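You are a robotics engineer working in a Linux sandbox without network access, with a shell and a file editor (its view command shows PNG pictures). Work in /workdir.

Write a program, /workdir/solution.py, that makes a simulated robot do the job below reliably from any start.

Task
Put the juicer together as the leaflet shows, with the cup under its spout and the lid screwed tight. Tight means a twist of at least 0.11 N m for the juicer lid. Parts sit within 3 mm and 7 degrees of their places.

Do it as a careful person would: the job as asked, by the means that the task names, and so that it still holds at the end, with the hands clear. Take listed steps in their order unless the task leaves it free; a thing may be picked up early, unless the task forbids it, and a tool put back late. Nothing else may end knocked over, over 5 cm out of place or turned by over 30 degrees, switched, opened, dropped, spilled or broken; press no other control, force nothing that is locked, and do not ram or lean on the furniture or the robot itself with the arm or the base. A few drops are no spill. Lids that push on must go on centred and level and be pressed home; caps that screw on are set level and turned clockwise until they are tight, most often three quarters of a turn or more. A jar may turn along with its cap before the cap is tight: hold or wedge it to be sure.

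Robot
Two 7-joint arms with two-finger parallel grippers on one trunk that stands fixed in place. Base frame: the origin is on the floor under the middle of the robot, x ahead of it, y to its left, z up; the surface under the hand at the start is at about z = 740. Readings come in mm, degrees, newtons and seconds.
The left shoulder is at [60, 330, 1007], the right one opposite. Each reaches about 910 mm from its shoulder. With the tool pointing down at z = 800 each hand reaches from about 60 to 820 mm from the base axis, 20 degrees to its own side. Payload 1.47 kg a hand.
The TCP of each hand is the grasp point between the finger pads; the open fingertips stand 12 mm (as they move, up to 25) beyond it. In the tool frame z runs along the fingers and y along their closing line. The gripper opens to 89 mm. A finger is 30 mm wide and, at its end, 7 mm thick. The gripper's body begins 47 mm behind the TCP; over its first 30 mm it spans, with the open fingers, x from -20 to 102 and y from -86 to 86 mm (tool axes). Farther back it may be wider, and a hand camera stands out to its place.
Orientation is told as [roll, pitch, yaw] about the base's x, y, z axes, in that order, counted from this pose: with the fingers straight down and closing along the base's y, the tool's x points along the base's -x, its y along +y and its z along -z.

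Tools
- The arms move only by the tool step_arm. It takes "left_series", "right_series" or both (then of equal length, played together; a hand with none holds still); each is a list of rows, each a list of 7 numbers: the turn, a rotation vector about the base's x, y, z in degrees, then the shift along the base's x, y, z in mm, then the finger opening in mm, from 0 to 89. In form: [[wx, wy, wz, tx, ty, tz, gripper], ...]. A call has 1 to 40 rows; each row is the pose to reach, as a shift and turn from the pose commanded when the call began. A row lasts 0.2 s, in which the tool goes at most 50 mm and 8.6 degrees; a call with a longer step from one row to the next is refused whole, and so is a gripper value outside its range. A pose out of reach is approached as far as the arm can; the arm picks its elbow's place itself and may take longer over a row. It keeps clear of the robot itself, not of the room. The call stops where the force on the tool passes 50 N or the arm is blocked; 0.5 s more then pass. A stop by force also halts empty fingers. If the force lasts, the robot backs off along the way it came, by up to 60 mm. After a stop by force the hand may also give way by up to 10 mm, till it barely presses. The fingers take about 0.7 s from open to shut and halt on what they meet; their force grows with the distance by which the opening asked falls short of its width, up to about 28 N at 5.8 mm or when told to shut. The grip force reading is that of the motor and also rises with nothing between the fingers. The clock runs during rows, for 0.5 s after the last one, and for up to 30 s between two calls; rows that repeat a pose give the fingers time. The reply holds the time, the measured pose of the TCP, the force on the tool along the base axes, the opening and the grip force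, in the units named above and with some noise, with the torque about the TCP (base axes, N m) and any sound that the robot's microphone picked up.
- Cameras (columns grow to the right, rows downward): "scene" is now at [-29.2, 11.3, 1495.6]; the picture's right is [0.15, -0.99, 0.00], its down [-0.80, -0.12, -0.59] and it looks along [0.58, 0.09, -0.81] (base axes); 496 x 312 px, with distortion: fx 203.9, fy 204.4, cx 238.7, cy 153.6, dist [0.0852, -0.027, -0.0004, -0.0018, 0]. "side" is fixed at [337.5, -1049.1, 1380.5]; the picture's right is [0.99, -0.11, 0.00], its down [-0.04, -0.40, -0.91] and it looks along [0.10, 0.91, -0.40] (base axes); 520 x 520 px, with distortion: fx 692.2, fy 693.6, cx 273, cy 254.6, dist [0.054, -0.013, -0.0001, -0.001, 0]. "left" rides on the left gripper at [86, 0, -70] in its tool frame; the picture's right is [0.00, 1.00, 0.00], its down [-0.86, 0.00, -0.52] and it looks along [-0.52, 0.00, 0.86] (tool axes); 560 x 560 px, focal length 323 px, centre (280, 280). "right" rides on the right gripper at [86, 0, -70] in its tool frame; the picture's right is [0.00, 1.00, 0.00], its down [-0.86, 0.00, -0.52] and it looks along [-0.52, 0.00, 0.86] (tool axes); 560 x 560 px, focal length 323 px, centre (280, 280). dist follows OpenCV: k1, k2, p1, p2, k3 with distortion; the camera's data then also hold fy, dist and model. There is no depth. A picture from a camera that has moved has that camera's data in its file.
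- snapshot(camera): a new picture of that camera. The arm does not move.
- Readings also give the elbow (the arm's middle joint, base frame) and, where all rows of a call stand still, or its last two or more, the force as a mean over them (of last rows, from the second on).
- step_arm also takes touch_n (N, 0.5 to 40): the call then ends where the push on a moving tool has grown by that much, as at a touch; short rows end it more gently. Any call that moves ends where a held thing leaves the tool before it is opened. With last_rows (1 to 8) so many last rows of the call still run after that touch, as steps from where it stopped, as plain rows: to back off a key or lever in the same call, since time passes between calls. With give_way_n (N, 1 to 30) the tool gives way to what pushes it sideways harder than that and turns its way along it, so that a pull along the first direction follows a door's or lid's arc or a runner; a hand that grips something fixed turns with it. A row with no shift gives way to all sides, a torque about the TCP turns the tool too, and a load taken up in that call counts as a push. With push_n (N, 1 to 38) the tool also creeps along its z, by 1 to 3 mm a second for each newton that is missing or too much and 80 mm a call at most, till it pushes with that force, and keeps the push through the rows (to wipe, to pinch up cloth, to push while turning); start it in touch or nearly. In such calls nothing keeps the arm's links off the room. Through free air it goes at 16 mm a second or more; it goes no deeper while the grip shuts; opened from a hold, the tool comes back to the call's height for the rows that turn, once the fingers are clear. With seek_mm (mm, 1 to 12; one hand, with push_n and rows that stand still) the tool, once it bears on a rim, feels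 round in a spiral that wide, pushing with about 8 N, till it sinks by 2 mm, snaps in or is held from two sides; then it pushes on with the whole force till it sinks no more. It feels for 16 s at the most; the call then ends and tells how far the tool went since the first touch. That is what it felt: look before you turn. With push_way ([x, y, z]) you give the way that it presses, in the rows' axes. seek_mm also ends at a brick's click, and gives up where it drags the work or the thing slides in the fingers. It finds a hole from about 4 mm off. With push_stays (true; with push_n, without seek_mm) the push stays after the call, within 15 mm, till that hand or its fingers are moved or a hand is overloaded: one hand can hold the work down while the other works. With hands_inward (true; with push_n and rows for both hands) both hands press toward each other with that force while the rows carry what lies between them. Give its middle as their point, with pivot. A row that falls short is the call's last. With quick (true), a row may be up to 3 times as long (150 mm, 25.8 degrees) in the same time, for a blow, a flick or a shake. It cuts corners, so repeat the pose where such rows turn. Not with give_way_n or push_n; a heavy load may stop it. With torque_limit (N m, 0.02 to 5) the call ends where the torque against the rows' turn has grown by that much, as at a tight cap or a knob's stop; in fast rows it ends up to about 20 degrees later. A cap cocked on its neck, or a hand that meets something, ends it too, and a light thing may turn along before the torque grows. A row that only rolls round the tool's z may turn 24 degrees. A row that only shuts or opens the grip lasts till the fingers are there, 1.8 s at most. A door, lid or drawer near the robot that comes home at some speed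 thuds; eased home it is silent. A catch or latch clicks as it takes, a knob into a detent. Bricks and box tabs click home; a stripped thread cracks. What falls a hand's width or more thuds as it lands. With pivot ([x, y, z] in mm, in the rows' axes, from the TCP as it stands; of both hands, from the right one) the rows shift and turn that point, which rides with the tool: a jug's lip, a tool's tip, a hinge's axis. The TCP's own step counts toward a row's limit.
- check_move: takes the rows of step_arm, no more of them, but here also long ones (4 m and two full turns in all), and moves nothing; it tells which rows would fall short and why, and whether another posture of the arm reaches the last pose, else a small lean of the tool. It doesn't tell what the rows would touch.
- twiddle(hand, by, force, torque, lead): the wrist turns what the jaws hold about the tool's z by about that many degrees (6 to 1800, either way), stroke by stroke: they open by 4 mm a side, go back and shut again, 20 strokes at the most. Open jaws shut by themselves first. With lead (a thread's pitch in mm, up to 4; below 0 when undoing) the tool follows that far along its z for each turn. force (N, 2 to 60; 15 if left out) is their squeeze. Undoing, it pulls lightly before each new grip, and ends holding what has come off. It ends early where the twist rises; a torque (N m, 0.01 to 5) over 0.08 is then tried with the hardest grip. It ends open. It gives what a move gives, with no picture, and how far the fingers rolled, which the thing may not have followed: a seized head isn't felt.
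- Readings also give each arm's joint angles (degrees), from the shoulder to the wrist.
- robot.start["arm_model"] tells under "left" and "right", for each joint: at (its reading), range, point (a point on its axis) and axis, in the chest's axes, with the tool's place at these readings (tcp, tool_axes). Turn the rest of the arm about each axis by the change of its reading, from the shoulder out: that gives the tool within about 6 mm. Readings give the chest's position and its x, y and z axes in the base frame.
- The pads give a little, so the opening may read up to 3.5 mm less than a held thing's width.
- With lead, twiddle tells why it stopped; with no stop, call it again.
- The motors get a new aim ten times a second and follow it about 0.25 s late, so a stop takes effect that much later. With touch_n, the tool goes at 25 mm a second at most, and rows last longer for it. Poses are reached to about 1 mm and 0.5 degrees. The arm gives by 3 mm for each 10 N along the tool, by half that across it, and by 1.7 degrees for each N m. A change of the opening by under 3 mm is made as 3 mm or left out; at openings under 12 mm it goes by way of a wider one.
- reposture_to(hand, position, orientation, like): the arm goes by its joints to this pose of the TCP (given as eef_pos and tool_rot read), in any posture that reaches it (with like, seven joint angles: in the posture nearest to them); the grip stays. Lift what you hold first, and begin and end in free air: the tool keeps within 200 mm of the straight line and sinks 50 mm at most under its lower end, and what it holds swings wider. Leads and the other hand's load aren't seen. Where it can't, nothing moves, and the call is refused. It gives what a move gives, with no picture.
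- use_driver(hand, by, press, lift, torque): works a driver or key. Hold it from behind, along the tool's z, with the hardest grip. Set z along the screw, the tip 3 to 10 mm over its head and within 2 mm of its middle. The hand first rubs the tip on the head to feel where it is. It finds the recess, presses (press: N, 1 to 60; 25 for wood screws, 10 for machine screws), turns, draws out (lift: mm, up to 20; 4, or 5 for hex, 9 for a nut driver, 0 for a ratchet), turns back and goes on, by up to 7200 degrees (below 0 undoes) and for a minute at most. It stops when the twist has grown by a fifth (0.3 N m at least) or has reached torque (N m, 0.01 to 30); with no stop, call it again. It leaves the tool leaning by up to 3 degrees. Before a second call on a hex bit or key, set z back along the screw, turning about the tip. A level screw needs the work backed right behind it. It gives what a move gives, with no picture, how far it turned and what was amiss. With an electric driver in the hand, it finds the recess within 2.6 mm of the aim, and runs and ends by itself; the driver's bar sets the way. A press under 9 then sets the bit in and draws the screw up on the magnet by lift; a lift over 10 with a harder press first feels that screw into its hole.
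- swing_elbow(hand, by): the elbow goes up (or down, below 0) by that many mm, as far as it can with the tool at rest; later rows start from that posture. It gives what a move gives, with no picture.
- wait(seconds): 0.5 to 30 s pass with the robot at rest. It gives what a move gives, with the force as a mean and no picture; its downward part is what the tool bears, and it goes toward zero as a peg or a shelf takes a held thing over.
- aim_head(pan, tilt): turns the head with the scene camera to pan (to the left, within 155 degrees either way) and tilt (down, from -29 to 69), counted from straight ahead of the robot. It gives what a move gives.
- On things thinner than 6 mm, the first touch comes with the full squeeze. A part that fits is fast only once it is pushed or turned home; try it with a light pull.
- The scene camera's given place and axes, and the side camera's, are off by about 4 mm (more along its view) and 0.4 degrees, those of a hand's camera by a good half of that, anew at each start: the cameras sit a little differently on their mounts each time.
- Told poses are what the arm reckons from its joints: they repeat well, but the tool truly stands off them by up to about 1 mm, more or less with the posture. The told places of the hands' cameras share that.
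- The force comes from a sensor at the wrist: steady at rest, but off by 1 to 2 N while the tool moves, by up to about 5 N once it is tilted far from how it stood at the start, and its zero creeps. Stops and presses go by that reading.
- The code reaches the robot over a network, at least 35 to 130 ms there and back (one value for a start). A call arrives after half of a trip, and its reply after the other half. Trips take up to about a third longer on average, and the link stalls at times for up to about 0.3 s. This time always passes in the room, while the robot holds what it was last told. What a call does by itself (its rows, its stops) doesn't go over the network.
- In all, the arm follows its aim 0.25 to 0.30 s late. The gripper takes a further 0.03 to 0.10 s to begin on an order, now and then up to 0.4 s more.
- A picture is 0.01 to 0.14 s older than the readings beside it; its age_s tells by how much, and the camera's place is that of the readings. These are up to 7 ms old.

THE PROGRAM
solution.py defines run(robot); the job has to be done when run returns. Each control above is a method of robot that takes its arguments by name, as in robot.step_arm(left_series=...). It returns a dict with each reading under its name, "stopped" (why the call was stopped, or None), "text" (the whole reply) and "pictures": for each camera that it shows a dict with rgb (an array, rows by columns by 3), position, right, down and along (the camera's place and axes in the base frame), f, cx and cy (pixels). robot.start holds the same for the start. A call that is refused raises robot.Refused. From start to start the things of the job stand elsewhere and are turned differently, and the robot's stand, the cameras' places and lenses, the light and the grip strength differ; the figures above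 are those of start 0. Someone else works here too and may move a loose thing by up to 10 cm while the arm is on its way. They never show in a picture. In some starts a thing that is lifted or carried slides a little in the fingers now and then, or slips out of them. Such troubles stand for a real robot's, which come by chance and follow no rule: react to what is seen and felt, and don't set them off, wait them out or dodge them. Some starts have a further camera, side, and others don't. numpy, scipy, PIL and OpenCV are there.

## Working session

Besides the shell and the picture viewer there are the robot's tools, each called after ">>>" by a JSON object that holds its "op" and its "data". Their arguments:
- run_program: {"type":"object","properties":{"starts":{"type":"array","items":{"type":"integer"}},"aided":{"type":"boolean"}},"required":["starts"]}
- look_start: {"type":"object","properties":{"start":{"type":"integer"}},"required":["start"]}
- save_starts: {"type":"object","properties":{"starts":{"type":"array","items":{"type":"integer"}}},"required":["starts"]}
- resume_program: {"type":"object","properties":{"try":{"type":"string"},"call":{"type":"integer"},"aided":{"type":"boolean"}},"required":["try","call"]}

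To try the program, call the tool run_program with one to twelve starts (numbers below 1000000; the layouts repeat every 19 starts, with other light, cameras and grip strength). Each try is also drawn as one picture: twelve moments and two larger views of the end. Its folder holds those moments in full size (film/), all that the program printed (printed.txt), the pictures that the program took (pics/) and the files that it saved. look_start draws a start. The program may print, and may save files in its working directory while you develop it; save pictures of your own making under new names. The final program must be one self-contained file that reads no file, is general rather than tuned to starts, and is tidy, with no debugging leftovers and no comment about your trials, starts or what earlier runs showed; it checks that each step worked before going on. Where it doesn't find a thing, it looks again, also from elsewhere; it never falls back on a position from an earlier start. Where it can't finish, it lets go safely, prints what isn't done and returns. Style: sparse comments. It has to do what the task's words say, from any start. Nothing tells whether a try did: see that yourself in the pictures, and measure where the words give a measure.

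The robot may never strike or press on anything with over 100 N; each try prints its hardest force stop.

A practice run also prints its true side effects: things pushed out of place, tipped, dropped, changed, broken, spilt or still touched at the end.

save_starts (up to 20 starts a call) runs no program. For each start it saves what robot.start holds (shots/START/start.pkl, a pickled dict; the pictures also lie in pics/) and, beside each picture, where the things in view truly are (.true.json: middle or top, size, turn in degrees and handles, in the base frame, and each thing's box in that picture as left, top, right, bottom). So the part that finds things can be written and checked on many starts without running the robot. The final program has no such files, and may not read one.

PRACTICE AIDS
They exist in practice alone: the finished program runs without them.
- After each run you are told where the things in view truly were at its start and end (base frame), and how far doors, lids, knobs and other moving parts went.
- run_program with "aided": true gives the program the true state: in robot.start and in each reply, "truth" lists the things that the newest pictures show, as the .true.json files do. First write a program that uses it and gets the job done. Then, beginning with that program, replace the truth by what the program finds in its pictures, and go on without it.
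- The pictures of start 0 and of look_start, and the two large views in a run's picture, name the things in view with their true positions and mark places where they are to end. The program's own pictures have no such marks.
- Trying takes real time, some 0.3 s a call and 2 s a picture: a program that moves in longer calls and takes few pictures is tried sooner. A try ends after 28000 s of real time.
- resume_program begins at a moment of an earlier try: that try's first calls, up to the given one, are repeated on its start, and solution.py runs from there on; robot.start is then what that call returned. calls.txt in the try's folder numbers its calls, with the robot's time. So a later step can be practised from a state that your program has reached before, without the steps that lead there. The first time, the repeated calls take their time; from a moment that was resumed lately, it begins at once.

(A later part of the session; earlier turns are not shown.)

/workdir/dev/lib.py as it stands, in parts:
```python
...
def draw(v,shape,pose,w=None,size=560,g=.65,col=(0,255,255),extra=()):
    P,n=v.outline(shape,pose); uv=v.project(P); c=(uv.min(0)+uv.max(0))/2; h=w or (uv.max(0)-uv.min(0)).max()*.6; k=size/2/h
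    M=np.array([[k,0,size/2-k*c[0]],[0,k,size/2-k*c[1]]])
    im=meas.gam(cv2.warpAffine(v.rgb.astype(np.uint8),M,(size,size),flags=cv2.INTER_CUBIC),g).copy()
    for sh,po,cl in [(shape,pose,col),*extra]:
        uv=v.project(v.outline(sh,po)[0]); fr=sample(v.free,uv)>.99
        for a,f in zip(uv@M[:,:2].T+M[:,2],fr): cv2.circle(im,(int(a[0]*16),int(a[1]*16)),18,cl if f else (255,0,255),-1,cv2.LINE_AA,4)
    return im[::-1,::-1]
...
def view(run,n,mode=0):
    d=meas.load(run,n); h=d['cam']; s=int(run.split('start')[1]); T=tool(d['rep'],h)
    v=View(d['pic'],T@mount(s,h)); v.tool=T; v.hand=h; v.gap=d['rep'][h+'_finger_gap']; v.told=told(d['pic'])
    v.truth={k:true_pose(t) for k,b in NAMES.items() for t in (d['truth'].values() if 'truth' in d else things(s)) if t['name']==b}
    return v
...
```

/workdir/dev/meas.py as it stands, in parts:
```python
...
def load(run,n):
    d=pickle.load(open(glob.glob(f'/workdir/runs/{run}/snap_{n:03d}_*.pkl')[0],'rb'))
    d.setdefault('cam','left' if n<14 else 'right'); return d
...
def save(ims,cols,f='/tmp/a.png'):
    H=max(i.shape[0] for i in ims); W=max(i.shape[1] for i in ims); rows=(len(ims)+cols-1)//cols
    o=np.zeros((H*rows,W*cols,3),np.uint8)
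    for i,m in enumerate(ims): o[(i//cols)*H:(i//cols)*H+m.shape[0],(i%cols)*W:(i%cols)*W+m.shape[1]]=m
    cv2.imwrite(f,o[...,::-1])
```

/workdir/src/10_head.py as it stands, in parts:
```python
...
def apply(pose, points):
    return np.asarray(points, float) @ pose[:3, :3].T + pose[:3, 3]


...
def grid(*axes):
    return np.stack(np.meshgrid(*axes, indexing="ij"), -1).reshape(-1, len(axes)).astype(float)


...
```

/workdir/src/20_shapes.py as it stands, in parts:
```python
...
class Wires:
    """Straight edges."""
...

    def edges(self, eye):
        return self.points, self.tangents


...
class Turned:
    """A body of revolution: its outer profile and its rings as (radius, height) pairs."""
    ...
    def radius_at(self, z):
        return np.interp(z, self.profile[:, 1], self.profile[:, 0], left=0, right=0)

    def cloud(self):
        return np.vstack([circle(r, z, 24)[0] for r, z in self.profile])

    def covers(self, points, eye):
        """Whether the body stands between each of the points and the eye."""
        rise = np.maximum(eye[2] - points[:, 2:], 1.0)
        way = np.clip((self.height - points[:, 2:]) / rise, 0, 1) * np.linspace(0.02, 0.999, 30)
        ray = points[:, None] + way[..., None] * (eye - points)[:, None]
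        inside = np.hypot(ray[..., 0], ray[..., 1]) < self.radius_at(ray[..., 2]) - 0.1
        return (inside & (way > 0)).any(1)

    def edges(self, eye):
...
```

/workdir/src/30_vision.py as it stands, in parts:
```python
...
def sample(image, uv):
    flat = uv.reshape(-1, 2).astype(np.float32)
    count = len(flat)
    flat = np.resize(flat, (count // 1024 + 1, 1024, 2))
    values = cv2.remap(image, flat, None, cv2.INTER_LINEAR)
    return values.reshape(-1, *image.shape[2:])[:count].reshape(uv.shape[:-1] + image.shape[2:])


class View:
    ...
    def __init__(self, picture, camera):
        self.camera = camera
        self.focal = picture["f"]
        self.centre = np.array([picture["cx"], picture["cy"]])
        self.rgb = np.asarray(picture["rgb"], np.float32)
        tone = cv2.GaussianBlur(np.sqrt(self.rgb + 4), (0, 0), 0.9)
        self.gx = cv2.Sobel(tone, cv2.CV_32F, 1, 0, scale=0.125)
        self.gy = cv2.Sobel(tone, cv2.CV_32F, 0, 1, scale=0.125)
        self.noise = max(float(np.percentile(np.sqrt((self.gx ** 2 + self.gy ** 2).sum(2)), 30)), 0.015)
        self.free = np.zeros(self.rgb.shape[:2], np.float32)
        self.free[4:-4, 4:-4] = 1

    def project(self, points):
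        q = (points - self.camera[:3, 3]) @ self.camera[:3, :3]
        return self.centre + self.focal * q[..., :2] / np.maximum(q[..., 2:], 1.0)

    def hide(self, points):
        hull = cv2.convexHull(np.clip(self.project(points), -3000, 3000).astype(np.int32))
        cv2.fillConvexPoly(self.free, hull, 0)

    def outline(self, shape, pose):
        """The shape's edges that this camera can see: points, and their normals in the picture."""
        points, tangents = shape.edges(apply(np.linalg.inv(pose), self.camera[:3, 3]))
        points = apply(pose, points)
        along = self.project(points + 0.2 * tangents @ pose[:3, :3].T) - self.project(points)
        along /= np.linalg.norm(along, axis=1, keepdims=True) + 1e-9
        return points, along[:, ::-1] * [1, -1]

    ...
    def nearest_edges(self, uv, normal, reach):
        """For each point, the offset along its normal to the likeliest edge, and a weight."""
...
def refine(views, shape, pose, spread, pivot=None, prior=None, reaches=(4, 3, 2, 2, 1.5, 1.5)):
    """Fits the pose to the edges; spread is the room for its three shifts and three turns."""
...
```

View /tmp/a.png

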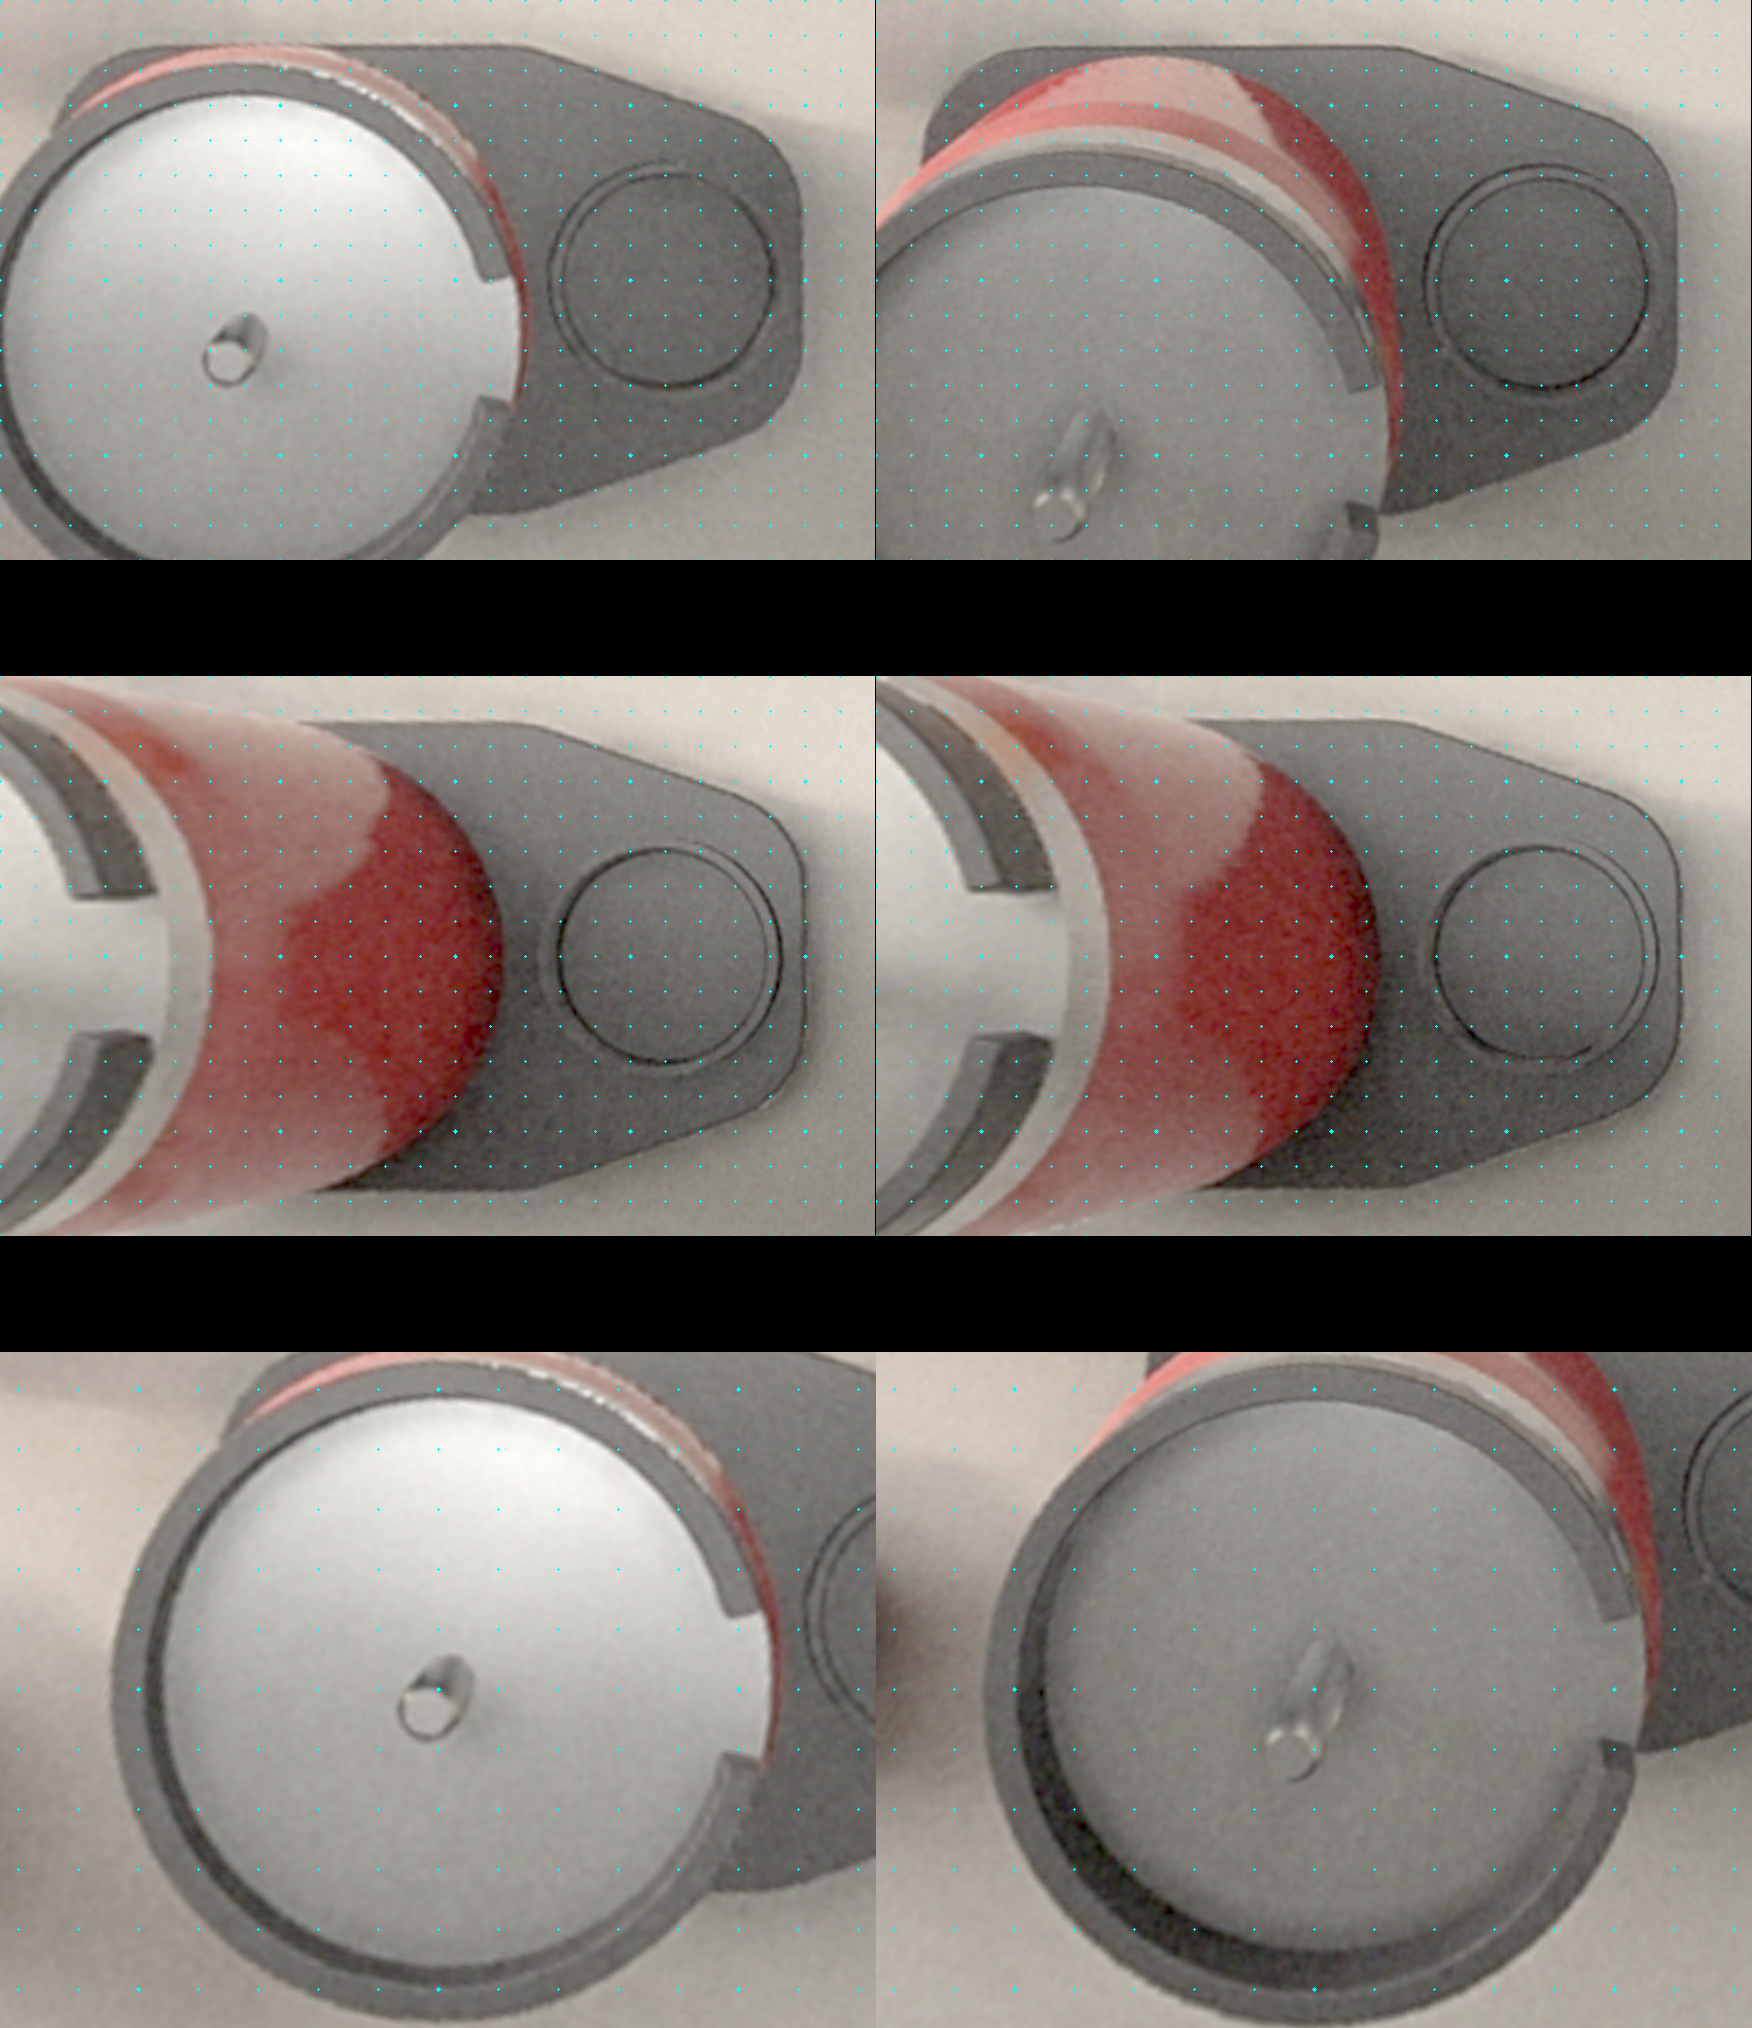

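```bash
cd /workdir && cat > /tmp/t3.py <<'E'
exec(open('/workdir/dev/lib.py').read())
R='004_start15'
S=dict(
 motor=Turned([(62,12),(61,60),(57,110),(57,120),(55.2,120),(55.2,131)],[(55.2,131),(49.3,131),(57,120),(57,110),(62,12)],sides=(0,1)),
 cup=Turned([(28.5,0),(28.5,85)],[(28.5,85),(26,85),(28.5,0)],sides=(0,)),
 bowl=Turned([(48,0),(56,64),(56,84)],[(56,84),(53,84),(56,64),(48,0),(45.4,4),(6.5,4)],sides=(0,1),opaque=False),
 cage=Turned([(42.5,0),(49.3,56)],[(49.3,56),(45,56),(49.3,48),(42.5,0),(38,6)],opaque=False),
 sieve=Turned([(28,0),(44,60),(52,60),(52,68)],[(52,68),(41,68),(52,60),(28,0)],sides=(0,)),
 auger=Turned([(20,0),(28,25),(8,60),(8,76)],[(8,76),(8,60),(28,25),(20,0)],sides=(2,),opaque=False),
 lid=Turned([(61,0),(61,14),(24.4,14),(24.4,87)],[(61,0),(61,14),(24.4,87),(21.5,87),(24.4,14)],sides=(2,)),
 pusher=Turned([(20,0),(20,66),(26,66),(26,72),(11,72),(11,92)],[(20,0),(26,66),(26,72),(11,72),(11,92)],sides=(0,4)))
import sys
L=[('004',3,'motor'),('004',8,'bowl'),('004',7,'bowl'),('004',12,'cage'),('004',13,'cage'),('004',16,'sieve'),('004',14,'sieve'),('004',16,'cup'),('009',21,'auger'),('004',11,'auger'),('004',12,'lid'),('009',26,'lid'),('009',31,'pusher'),('004',17,'pusher'),('004',9,'auger'),('009',22,'auger')]
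ims=[]
for r,n,k in L:
    v=view(r+'_start15',n); ims.append(draw(v,S[k],v.truth[k],size=480,g=.55))
meas.save(ims,4)
E
python /tmp/t3.py
```

```text
(no output)
```

View /tmp/a.png

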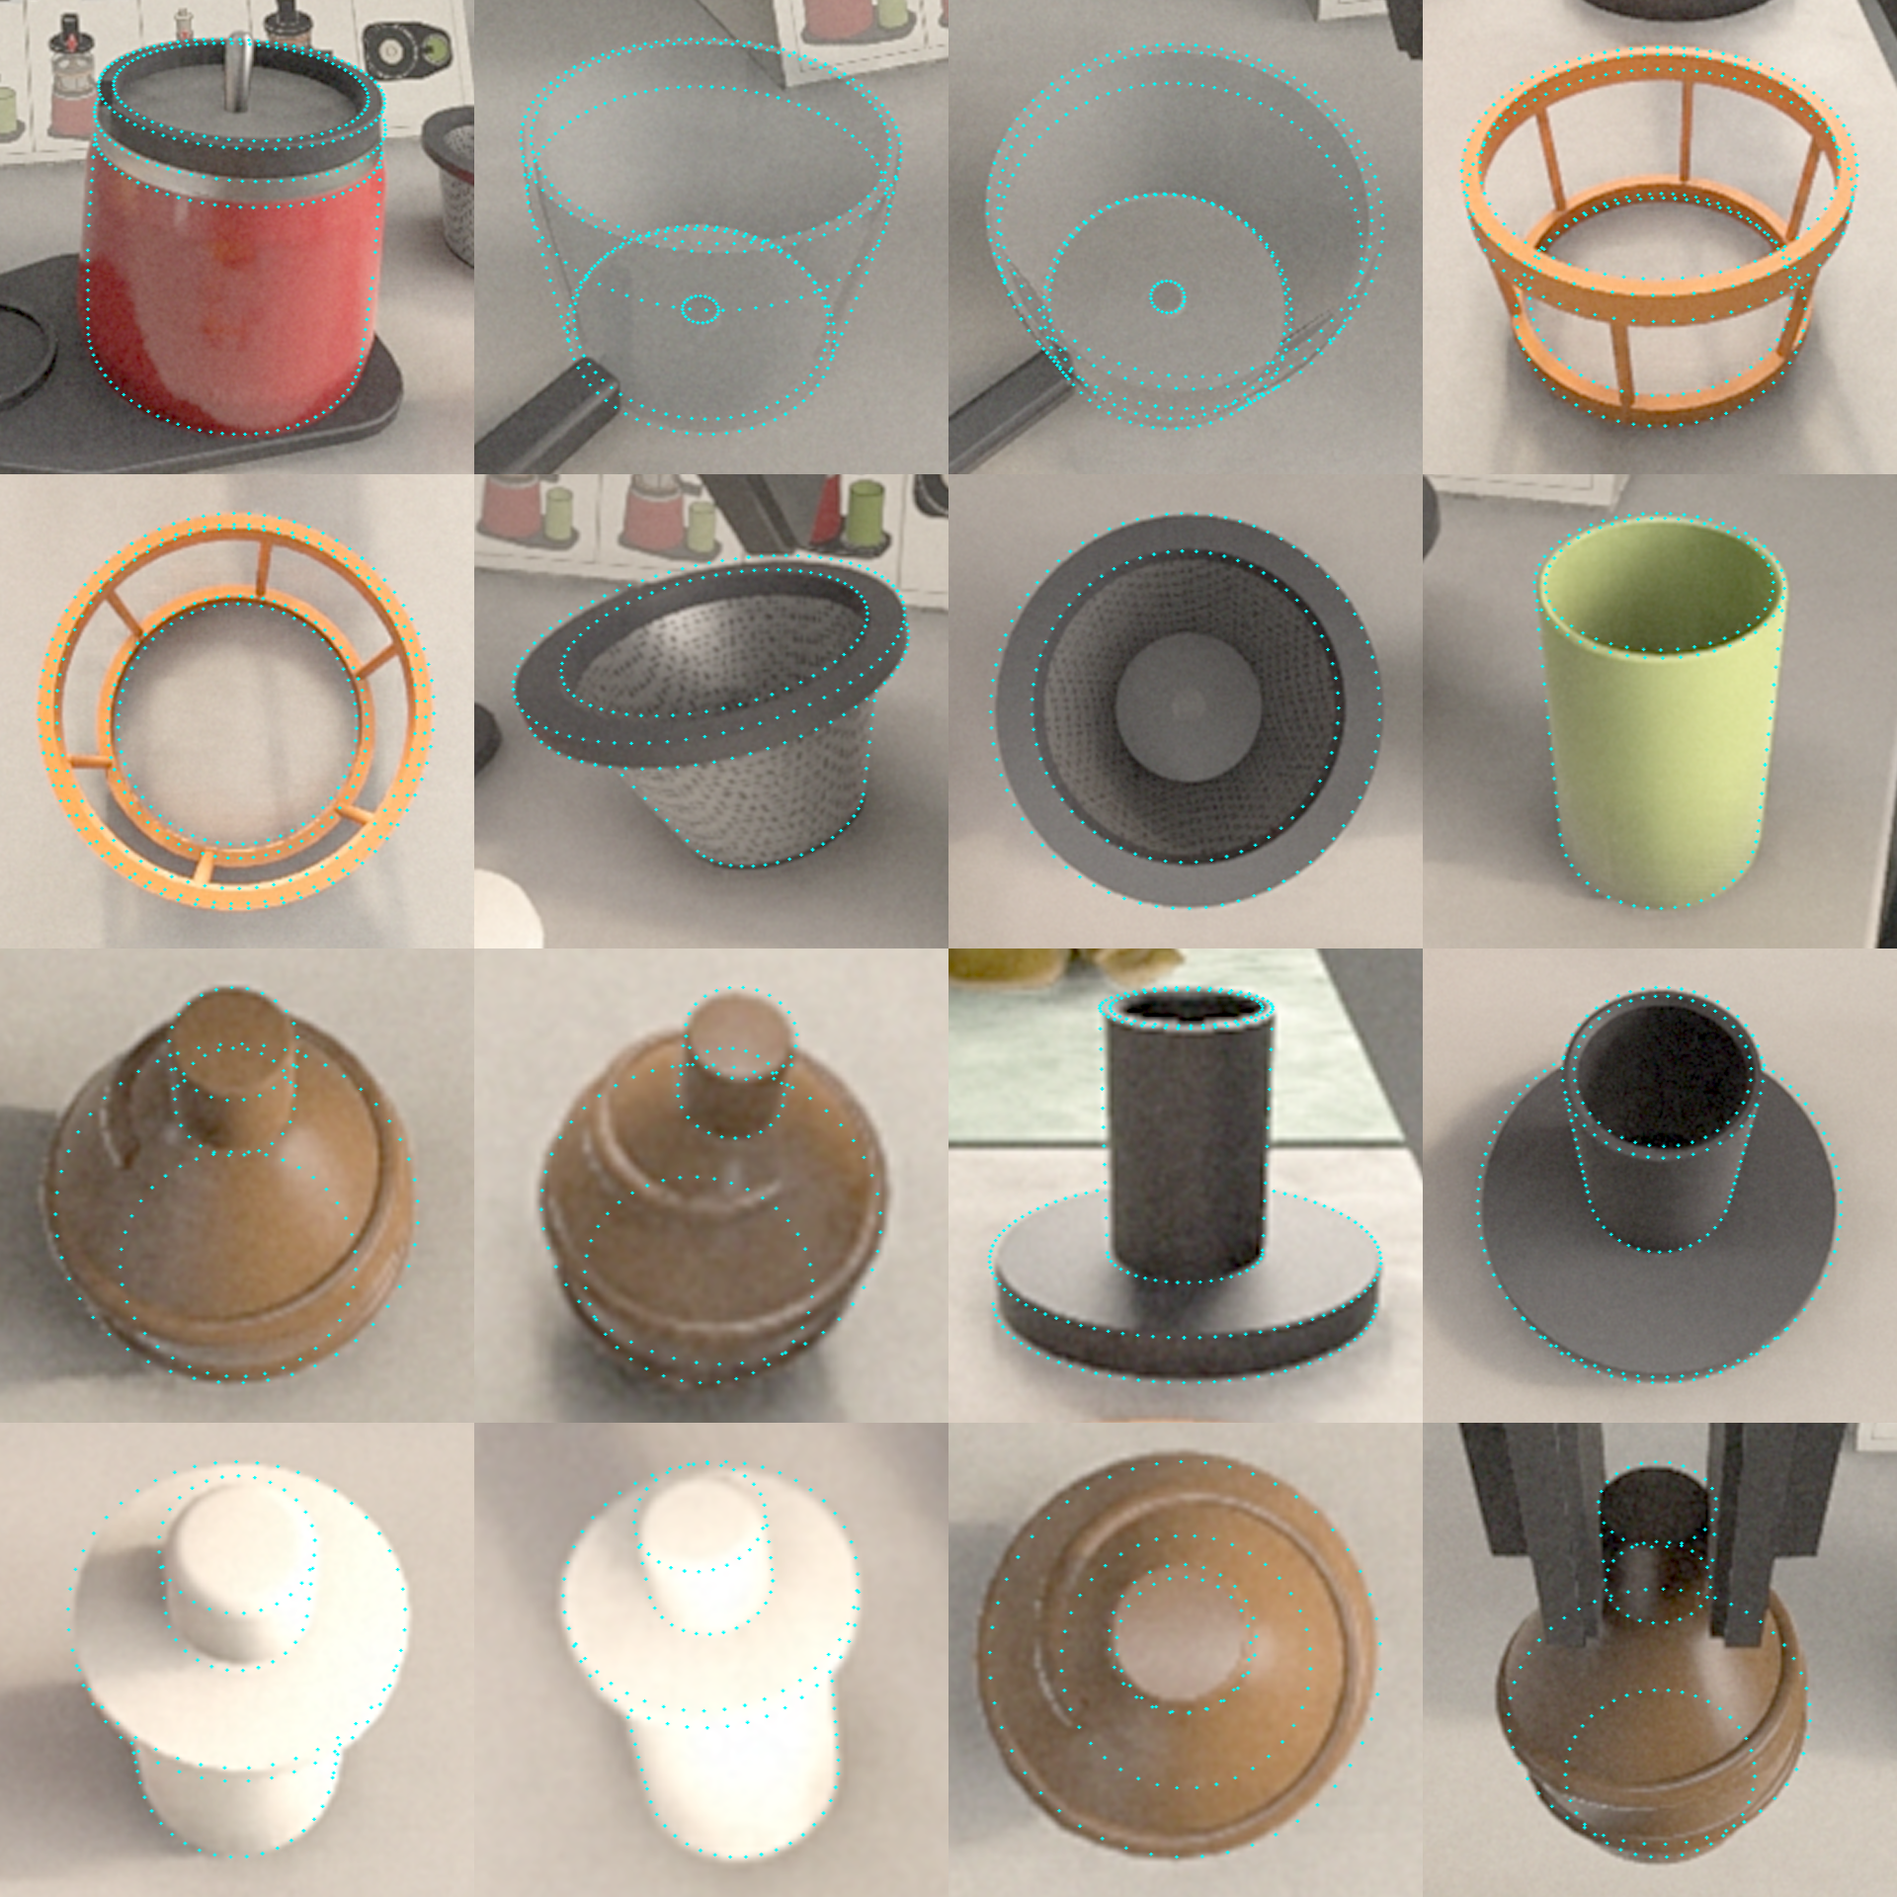

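```bash
cd /workdir && cat > /tmp/t4.py <<'E'
exec(open('/workdir/dev/lib.py').read())
S=dict(
 motor=([(64,12),(64,30),(57,110),(57,120),(55.2,120),(55.2,131)],[(55.2,131),(49.3,131),(57,120),(57,110),(64,12)],True),
 cup=([(28.2,0),(28.2,85)],[(28.5,85),(26,85),(28.5,0)],True),
 bowl=([(48,0),(56,64),(56,84)],[(56,84),(53,84),(56,64),(48,0),(45.4,4),(6.5,4)],False),
 cage=([(42.5,0),(49.3,56)],[(49.3,56),(45,56),(49.3,48),(42.5,0),(39,6),(42.5,6),(39,0),(45,48)],False),
 sieve=([(27.5,0),(43.5,60),(51.5,60),(51.5,68)],[(52,68),(41,68),(52,60),(28,0)],True),
 auger=([(20,0),(26,25),(7.5,58),(7.5,76)],[(8,76),(8,60)],True),
 lid=([(60.5,0),(60.5,14),(24,14),(24,87)],[(61,0),(61,14),(24.4,87),(21.5,87),(24.4,14)],True),
 pusher=([(19.5,0),(19.5,66),(25.5,66),(25.5,72),(10.5,72),(10.5,92)],[(20,0),(26,66),(26,72),(11,72),(11,92)],True))
VV=[view('004_start15',n) for n in range(1,21)]+[view('009_start15',n) for n in (1,6,11,16,21,26,31)]
for v in VV:
    for sg in(1,-1): v.hide(apply(v.tool,grid([-17,20],sg*np.array([43.,62]),[-45,13])))
    v.free[490:]=0
for k,(prof,rings,op) in S.items():
    rings=np.array(rings,float); r0=rings.copy(); use=[]
    for v in VV:
        P=v.truth[k]; uv=v.project(apply(P,Turned(prof,rings).cloud()))
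        if P[2,3]<742 and sample(v.free,uv).mean()>.9 and np.linalg.norm(v.camera[:3,3]-P[:3,3])<330 and not(k=='motor' and v in VV[21:]): use.append([v,P.copy()])
    for it in range(8):
        n=len(rings); H=np.eye(2*n)*.3; g=-.3*(rings-r0).ravel(); res=[[] for _ in rings]
        for e in use:
            v=e[0]; sh=Turned(prof,rings,opaque=op); e[1]=refine([v],sh,e[1],[.7,.7,.5,0,0,0],prior=v.truth[k],reaches=(3,2,1.5)).pose
            J=[];O=[];W=[]
            for i,rg in enumerate(rings):
                P,nn=v.outline(Turned(prof,[rg],opaque=op),e[1])
                if len(P)==0: continue
                uv=v.project(P); o,w=v.nearest_edges(uv,nn,2.5 if it<4 else 1.5); res[i]+=list(w*(abs(o)<1))
                pull=np.stack([((v.project(P+0.1*a)-uv)*nn).sum(1)/0.1 for a in np.eye(3)],1); rad=(P-e[1][:3,3])*[1,1,0]/rg[0]
                j=np.zeros((len(P),2*n+3)); j[:,-3:]=pull; j[:,2*i]=(pull*rad).sum(1); j[:,2*i+1]=pull[:,2]; J.append(j);O.append(o);W.append(w/(1+(o/.6)**2))
            J=np.vstack(J);O=np.concatenate(O);W=np.concatenate(W)*.2; A=J.T*W@J; b=J.T@(W*O); pr=1/np.array([.7,.7,.5])**2
            A[-3:,-3:]+=np.diag(pr); b[-3:]-=pr*(e[1]-v.truth[k])[:3,3]; K=A[:-3,-3:]@np.linalg.inv(A[-3:,-3:])
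            H+=A[:-3,:-3]-K@A[-3:,:-3]; g+=b[:-3]-K@b[-3:]
        rings+=np.linalg.solve(H,g).reshape(-1,2)
    print(k,len(use),[(round(a,1),round(b,1),round(float(np.mean(r)),2)) for (a,b),r in zip(rings.tolist(),res)])
    print('   ',[(e[0].hand[0],*(e[1]-e[0].truth[k])[:3,3].round(1).tolist()) for e in use])
E
python /tmp/t4.py
```

```text
motor 0 [(55.2, 131.0, nan), (49.3, 131.0, nan), (57.0, 120.0, nan), (57.0, 110.0, nan), (64.0, 12.0, nan)]
    []
cup 3 [(28.6, 83.5, 0.44), (26.0, 85.0, nan), (29.0, -0.0, 0.65)]
    [('r', -0.4, 0.3, -0.1), ('r', 0.5, -0.7, -0.1), ('r', -1.1, -0.1, -0.2)]
bowl 4 [(56.0, 83.7, 0.57), (52.8, 83.8, 0.55), (56.0, 64.4, 0.22), (47.8, 0.3, 0.37), (45.2, 4.5, 0.58), (5.8, 4.2, 0.7)]
    [('l', 0.3, -0.3, -0.2), ('l', -0.0, 0.5, -0.1), ('l', -0.0, -0.1, 0.2), ('l', 0.1, 0.2, 0.2)]
cage 3 [(49.2, 56.2, 0.94), (45.2, 56.3, 0.92), (49.2, 46.6, 0.34), (42.2, -1.5, 0.53), (38.7, 6.8, 0.4), (41.9, 6.0, 0.33), (39.7, 1.0, 0.65), (45.0, 47.3, 0.78)]
    [('l', 0.1, 0.2, -0.2), ('l', 0.4, 0.3, -0.0), ('l', 0.2, 0.7, 0.0)]
sieve 2 [(52.1, 66.6, 0.91), (41.0, 68.0, nan), (51.7, 60.2, 0.91), (28.0, 0.0, nan)]
    [('r', -0.1, -1.1, 0.1), ('r', -0.3, -0.3, -0.3)]
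auger 2 [(7.1, 76.8, 0.88), (7.5, 60.2, 0.74)]
    [('l', 0.5, 0.5, -0.0), ('l', 0.2, 0.4, 0.1)]
lid 2 [(60.3, 0.1, 0.99), (60.6, 12.4, 0.37), (24.0, 85.8, 0.59), (21.7, 87.2, 0.4), (24.4, 14.4, 0.87)]
    [('r', -1.0, 0.2, -0.8), ('r', -0.3, 0.2, -0.3)]
pusher 2 [(20.1, 0.8, 0.73), (26.2, 65.2, 0.72), (26.2, 70.2, 0.84), (10.9, 72.9, 0.82), (10.9, 90.8, 0.41)]
    [('r', -0.2, -0.1, -0.3), ('r', 0.3, -0.8, 0.0)]
numpy/_core/fromnumeric.py:3860: RuntimeWarning: Mean of empty slice.
  return _methods._mean(a, axis=axis, dtype=dtype,
numpy/_core/_methods.py:144: RuntimeWarning: invalid value encountered in scalar divide
  ret = ret.dtype.type(ret / rcount)
```

```bash
cd /workdir && python - <<'E'
s=open('src/20_shapes.py').read()
a=s.index('        rise = np.maximum'); b=s.index('    def edges(self, eye):\n        points, tangents = [self.points]')
s=s[:a]+'''        heights = np.linspace(points[:, 2] + 1.5, self.height, 30, axis=1)
        way = (heights - points[:, 2:]) / np.maximum(eye[2] - points[:, 2:], 1.0)
        ray = points[:, None] + way[..., None] * (eye - points)[:, None]
        inside = np.hypot(ray[..., 0], ray[..., 1]) < self.radius_at(heights) - 0.1
        return inside.any(1) & (points[:, 2] < self.height - 1.5)

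'''+s[b:]
open('src/20_shapes.py','w').write(s)
E
sed -i 's/<330 and/<(420 if k=="motor" else 380) and/; s/mean()>.9 /mean()>.8 /' /tmp/t4.py
python /tmp/t4.py 2>/dev/null | grep -v '^  '; sed -i 's/np.sqrt(self.rgb + 4)/(self.rgb \/ 20)/' src/30_vision.py;  python /tmp/t4.py 2>/dev/null
```

```text
motor 5 [(54.9, 131.6, 0.78), (49.1, 131.5, 0.75), (55.5, 119.9, 0.79), (57.2, 111.5, 0.89), (64.2, 12.6, 0.85)]
cup 4 [(28.6, 84.0, 0.46), (26.4, 84.0, 0.59), (28.5, -0.1, 0.48)]
bowl 4 [(56.0, 83.7, 0.57), (52.8, 83.8, 0.55), (56.0, 64.4, 0.22), (47.8, 0.3, 0.37), (45.2, 4.5, 0.58), (5.8, 4.2, 0.7)]
cage 4 [(49.3, 55.9, 0.91), (45.3, 56.1, 0.91), (49.5, 46.9, 0.34), (42.1, -1.8, 0.59), (39.7, 8.8, 0.8), (42.0, 5.7, 0.43), (39.7, 0.9, 0.68), (45.0, 47.2, 0.76)]
sieve 3 [(52.0, 66.5, 0.8), (41.9, 66.7, 0.77), (51.7, 60.0, 0.94), (27.7, 0.9, 0.97)]
auger 4 [(7.2, 76.1, 0.88), (7.3, 59.8, 0.78)]
lid 3 [(60.3, 0.1, 0.99), (60.7, 11.6, 0.59), (24.3, 86.3, 0.52), (21.8, 86.5, 0.49), (24.4, 14.2, 0.8)]
pusher 4 [(20.2, 1.0, 0.8), (26.2, 65.4, 0.74), (26.1, 70.1, 0.81), (11.0, 73.0, 0.77), (11.0, 90.3, 0.36)]
motor 5 [(54.9, 131.7, 0.77), (49.2, 131.6, 0.72), (55.6, 119.9, 0.78), (57.3, 111.6, 0.88), (64.1, 12.6, 0.73)]
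    [('l', 0.3, 0.3, -0.2), ('l', 0.7, 0.3, 0.4), ('l', 0.5, 0.2, 0.0), ('l', 0.3, 0.3, -0.1), ('l', -0.2, 0.2, 0.1)]
cup 4 [(28.6, 84.1, 0.51), (26.4, 84.1, 0.59), (28.3, -0.3, 0.5)]
    [('r', 0.2, -0.3, 0.2), ('r', -0.4, 0.3, 0.1), ('r', 0.2, -1.0, -0.2), ('r', -1.0, -0.5, -0.2)]
bowl 4 [(56.0, 83.8, 0.57), (52.8, 83.8, 0.54), (56.0, 64.4, 0.21), (47.8, 0.3, 0.36), (45.2, 4.6, 0.57), (5.8, 4.2, 0.67)]
    [('l', 0.3, -0.3, -0.2), ('l', -0.0, 0.5, -0.1), ('l', -0.0, -0.1, 0.2), ('l', 0.1, 0.2, 0.2)]
cage 4 [(49.4, 56.1, 0.94), (45.2, 56.2, 0.92), (49.5, 46.8, 0.34), (42.1, -1.9, 0.54), (39.6, 9.0, 0.77), (42.0, 5.7, 0.43), (39.6, 0.8, 0.61), (45.0, 47.0, 0.75)]
    [('l', -0.5, 0.6, -0.1), ('l', 0.1, 0.1, -0.0), ('l', 0.4, 0.2, 0.0), ('l', 0.4, 0.7, 0.0)]
sieve 3 [(52.1, 66.5, 0.78), (41.9, 66.8, 0.69), (51.8, 60.0, 0.94), (27.6, 0.9, 0.93)]
    [('r', -0.0, -1.1, 0.1), ('r', -0.1, 0.3, -0.3), ('r', -0.2, -0.3, -0.3)]
auger 4 [(7.2, 76.2, 0.87), (7.3, 59.8, 0.7)]
    [('l', 0.6, 0.4, -0.0), ('l', 0.1, 0.2, -0.1), ('l', 0.1, 0.3, -0.1), ('l', 0.4, 0.5, 0.2)]
lid 3 [(60.4, 0.1, 0.99), (60.6, 11.2, 0.65), (24.4, 86.5, 0.53), (22.4, 87.2, 0.51), (24.4, 14.2, 0.71)]
    [('r', -0.3, 0.1, -0.9), ('r', 0.3, -0.5, -0.1), ('r', -0.3, 0.2, -0.1)]
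pusher 4 [(20.2, 1.0, 0.8), (26.2, 65.4, 0.75), (26.1, 70.1, 0.83), (11.0, 73.1, 0.82), (11.0, 90.2, 0.38)]
    [('r', 0.1, -0.2, -0.1), ('r', -0.1, -0.2, -0.1), ('r', -0.2, 0.0, -0.3), ('r', 0.4, -0.7, 0.1)]
```

```bash
cd /workdir && sed -i 's/(self.rgb \/ 20)/np.sqrt(self.rgb + 4)/' src/30_vision.py && cat > /tmp/v1.py <<'E'
import sys; sys.path.insert(0,'/workdir/dev')
import pickle, cv2, numpy as np, meas
ims=[]
for n in (3,5,8,10,13,15,18,20,23,25,28,30,33,35):
    d=meas.load('009_start15',n); im=meas.gam(cv2.resize(d['pic']['rgb'],(400,400),interpolation=cv2.INTER_AREA),.7).copy(); h=d['cam']; cv2.putText(im,f"{n} z{d['rep'][h+'_eef_pos'][2]}",(5,20),0,.6,(0,0,255),2)
    ims.append(im)
meas.save(ims,5)
E
python /tmp/v1.py
```

```text
(no output)
```

View /tmp/a.png

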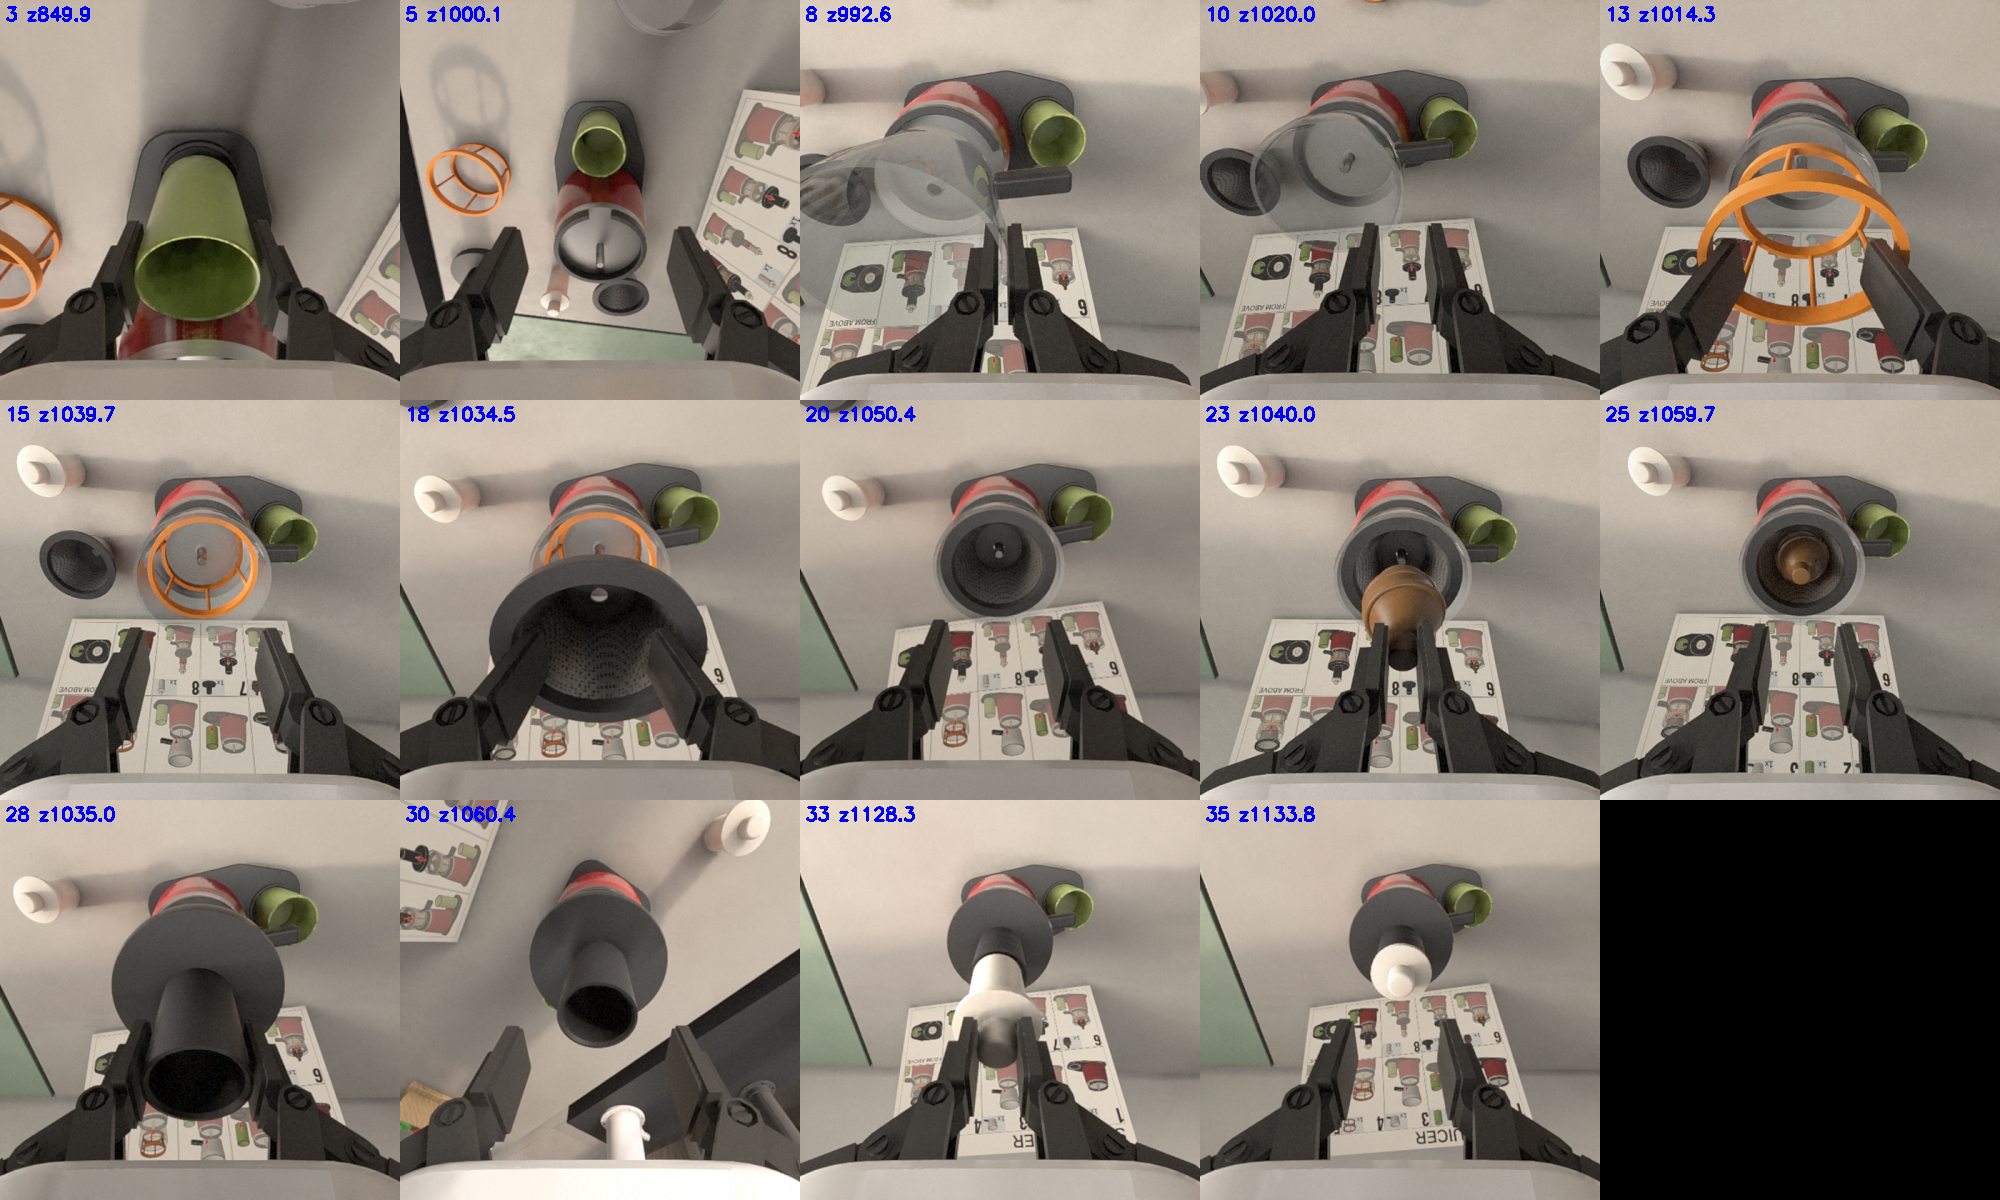

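```bash
cd /workdir && cat > /tmp/t5.py <<'E'
exec(open('/workdir/dev/lib.py').read())
def box(x0,x1,w,z0,z1): 
    c=[(x0,-w),(x1,-w),(x1,w),(x0,w)]
    return Wires([[*c[i],z,*c[(i+1)%4],z] for i in range(4) for z in(z0,z1)],2)
sp=box(50,104,8.5,5,20)
ims=[]
for r,n in [('004',6),('004',7),('004',8),('004',11),('009',8),('009',10)]:
    v=view(r+'_start15',n); ims.append(draw(v,sp,v.truth['bowl'],size=480,g=.5))
mo=Turned([(64,12),(64,40),(62.5,75),(60,100),(57.3,111.5),(55.5,120),(55,120),(55,131.5)],[(55,131.5),(49.2,131.5),(57.3,111.5),(55.5,120),(64.2,12.5)],sides=(0,1,2))
for r,n in [('004',3),('004',12),('004',17)]:
    v=view(r+'_start15',n); ims.append(draw(v,mo,v.truth['motor'],size=480,g=.5))
meas.save(ims,3)
E
python /tmp/t5.py
```

```text
(no output)
```

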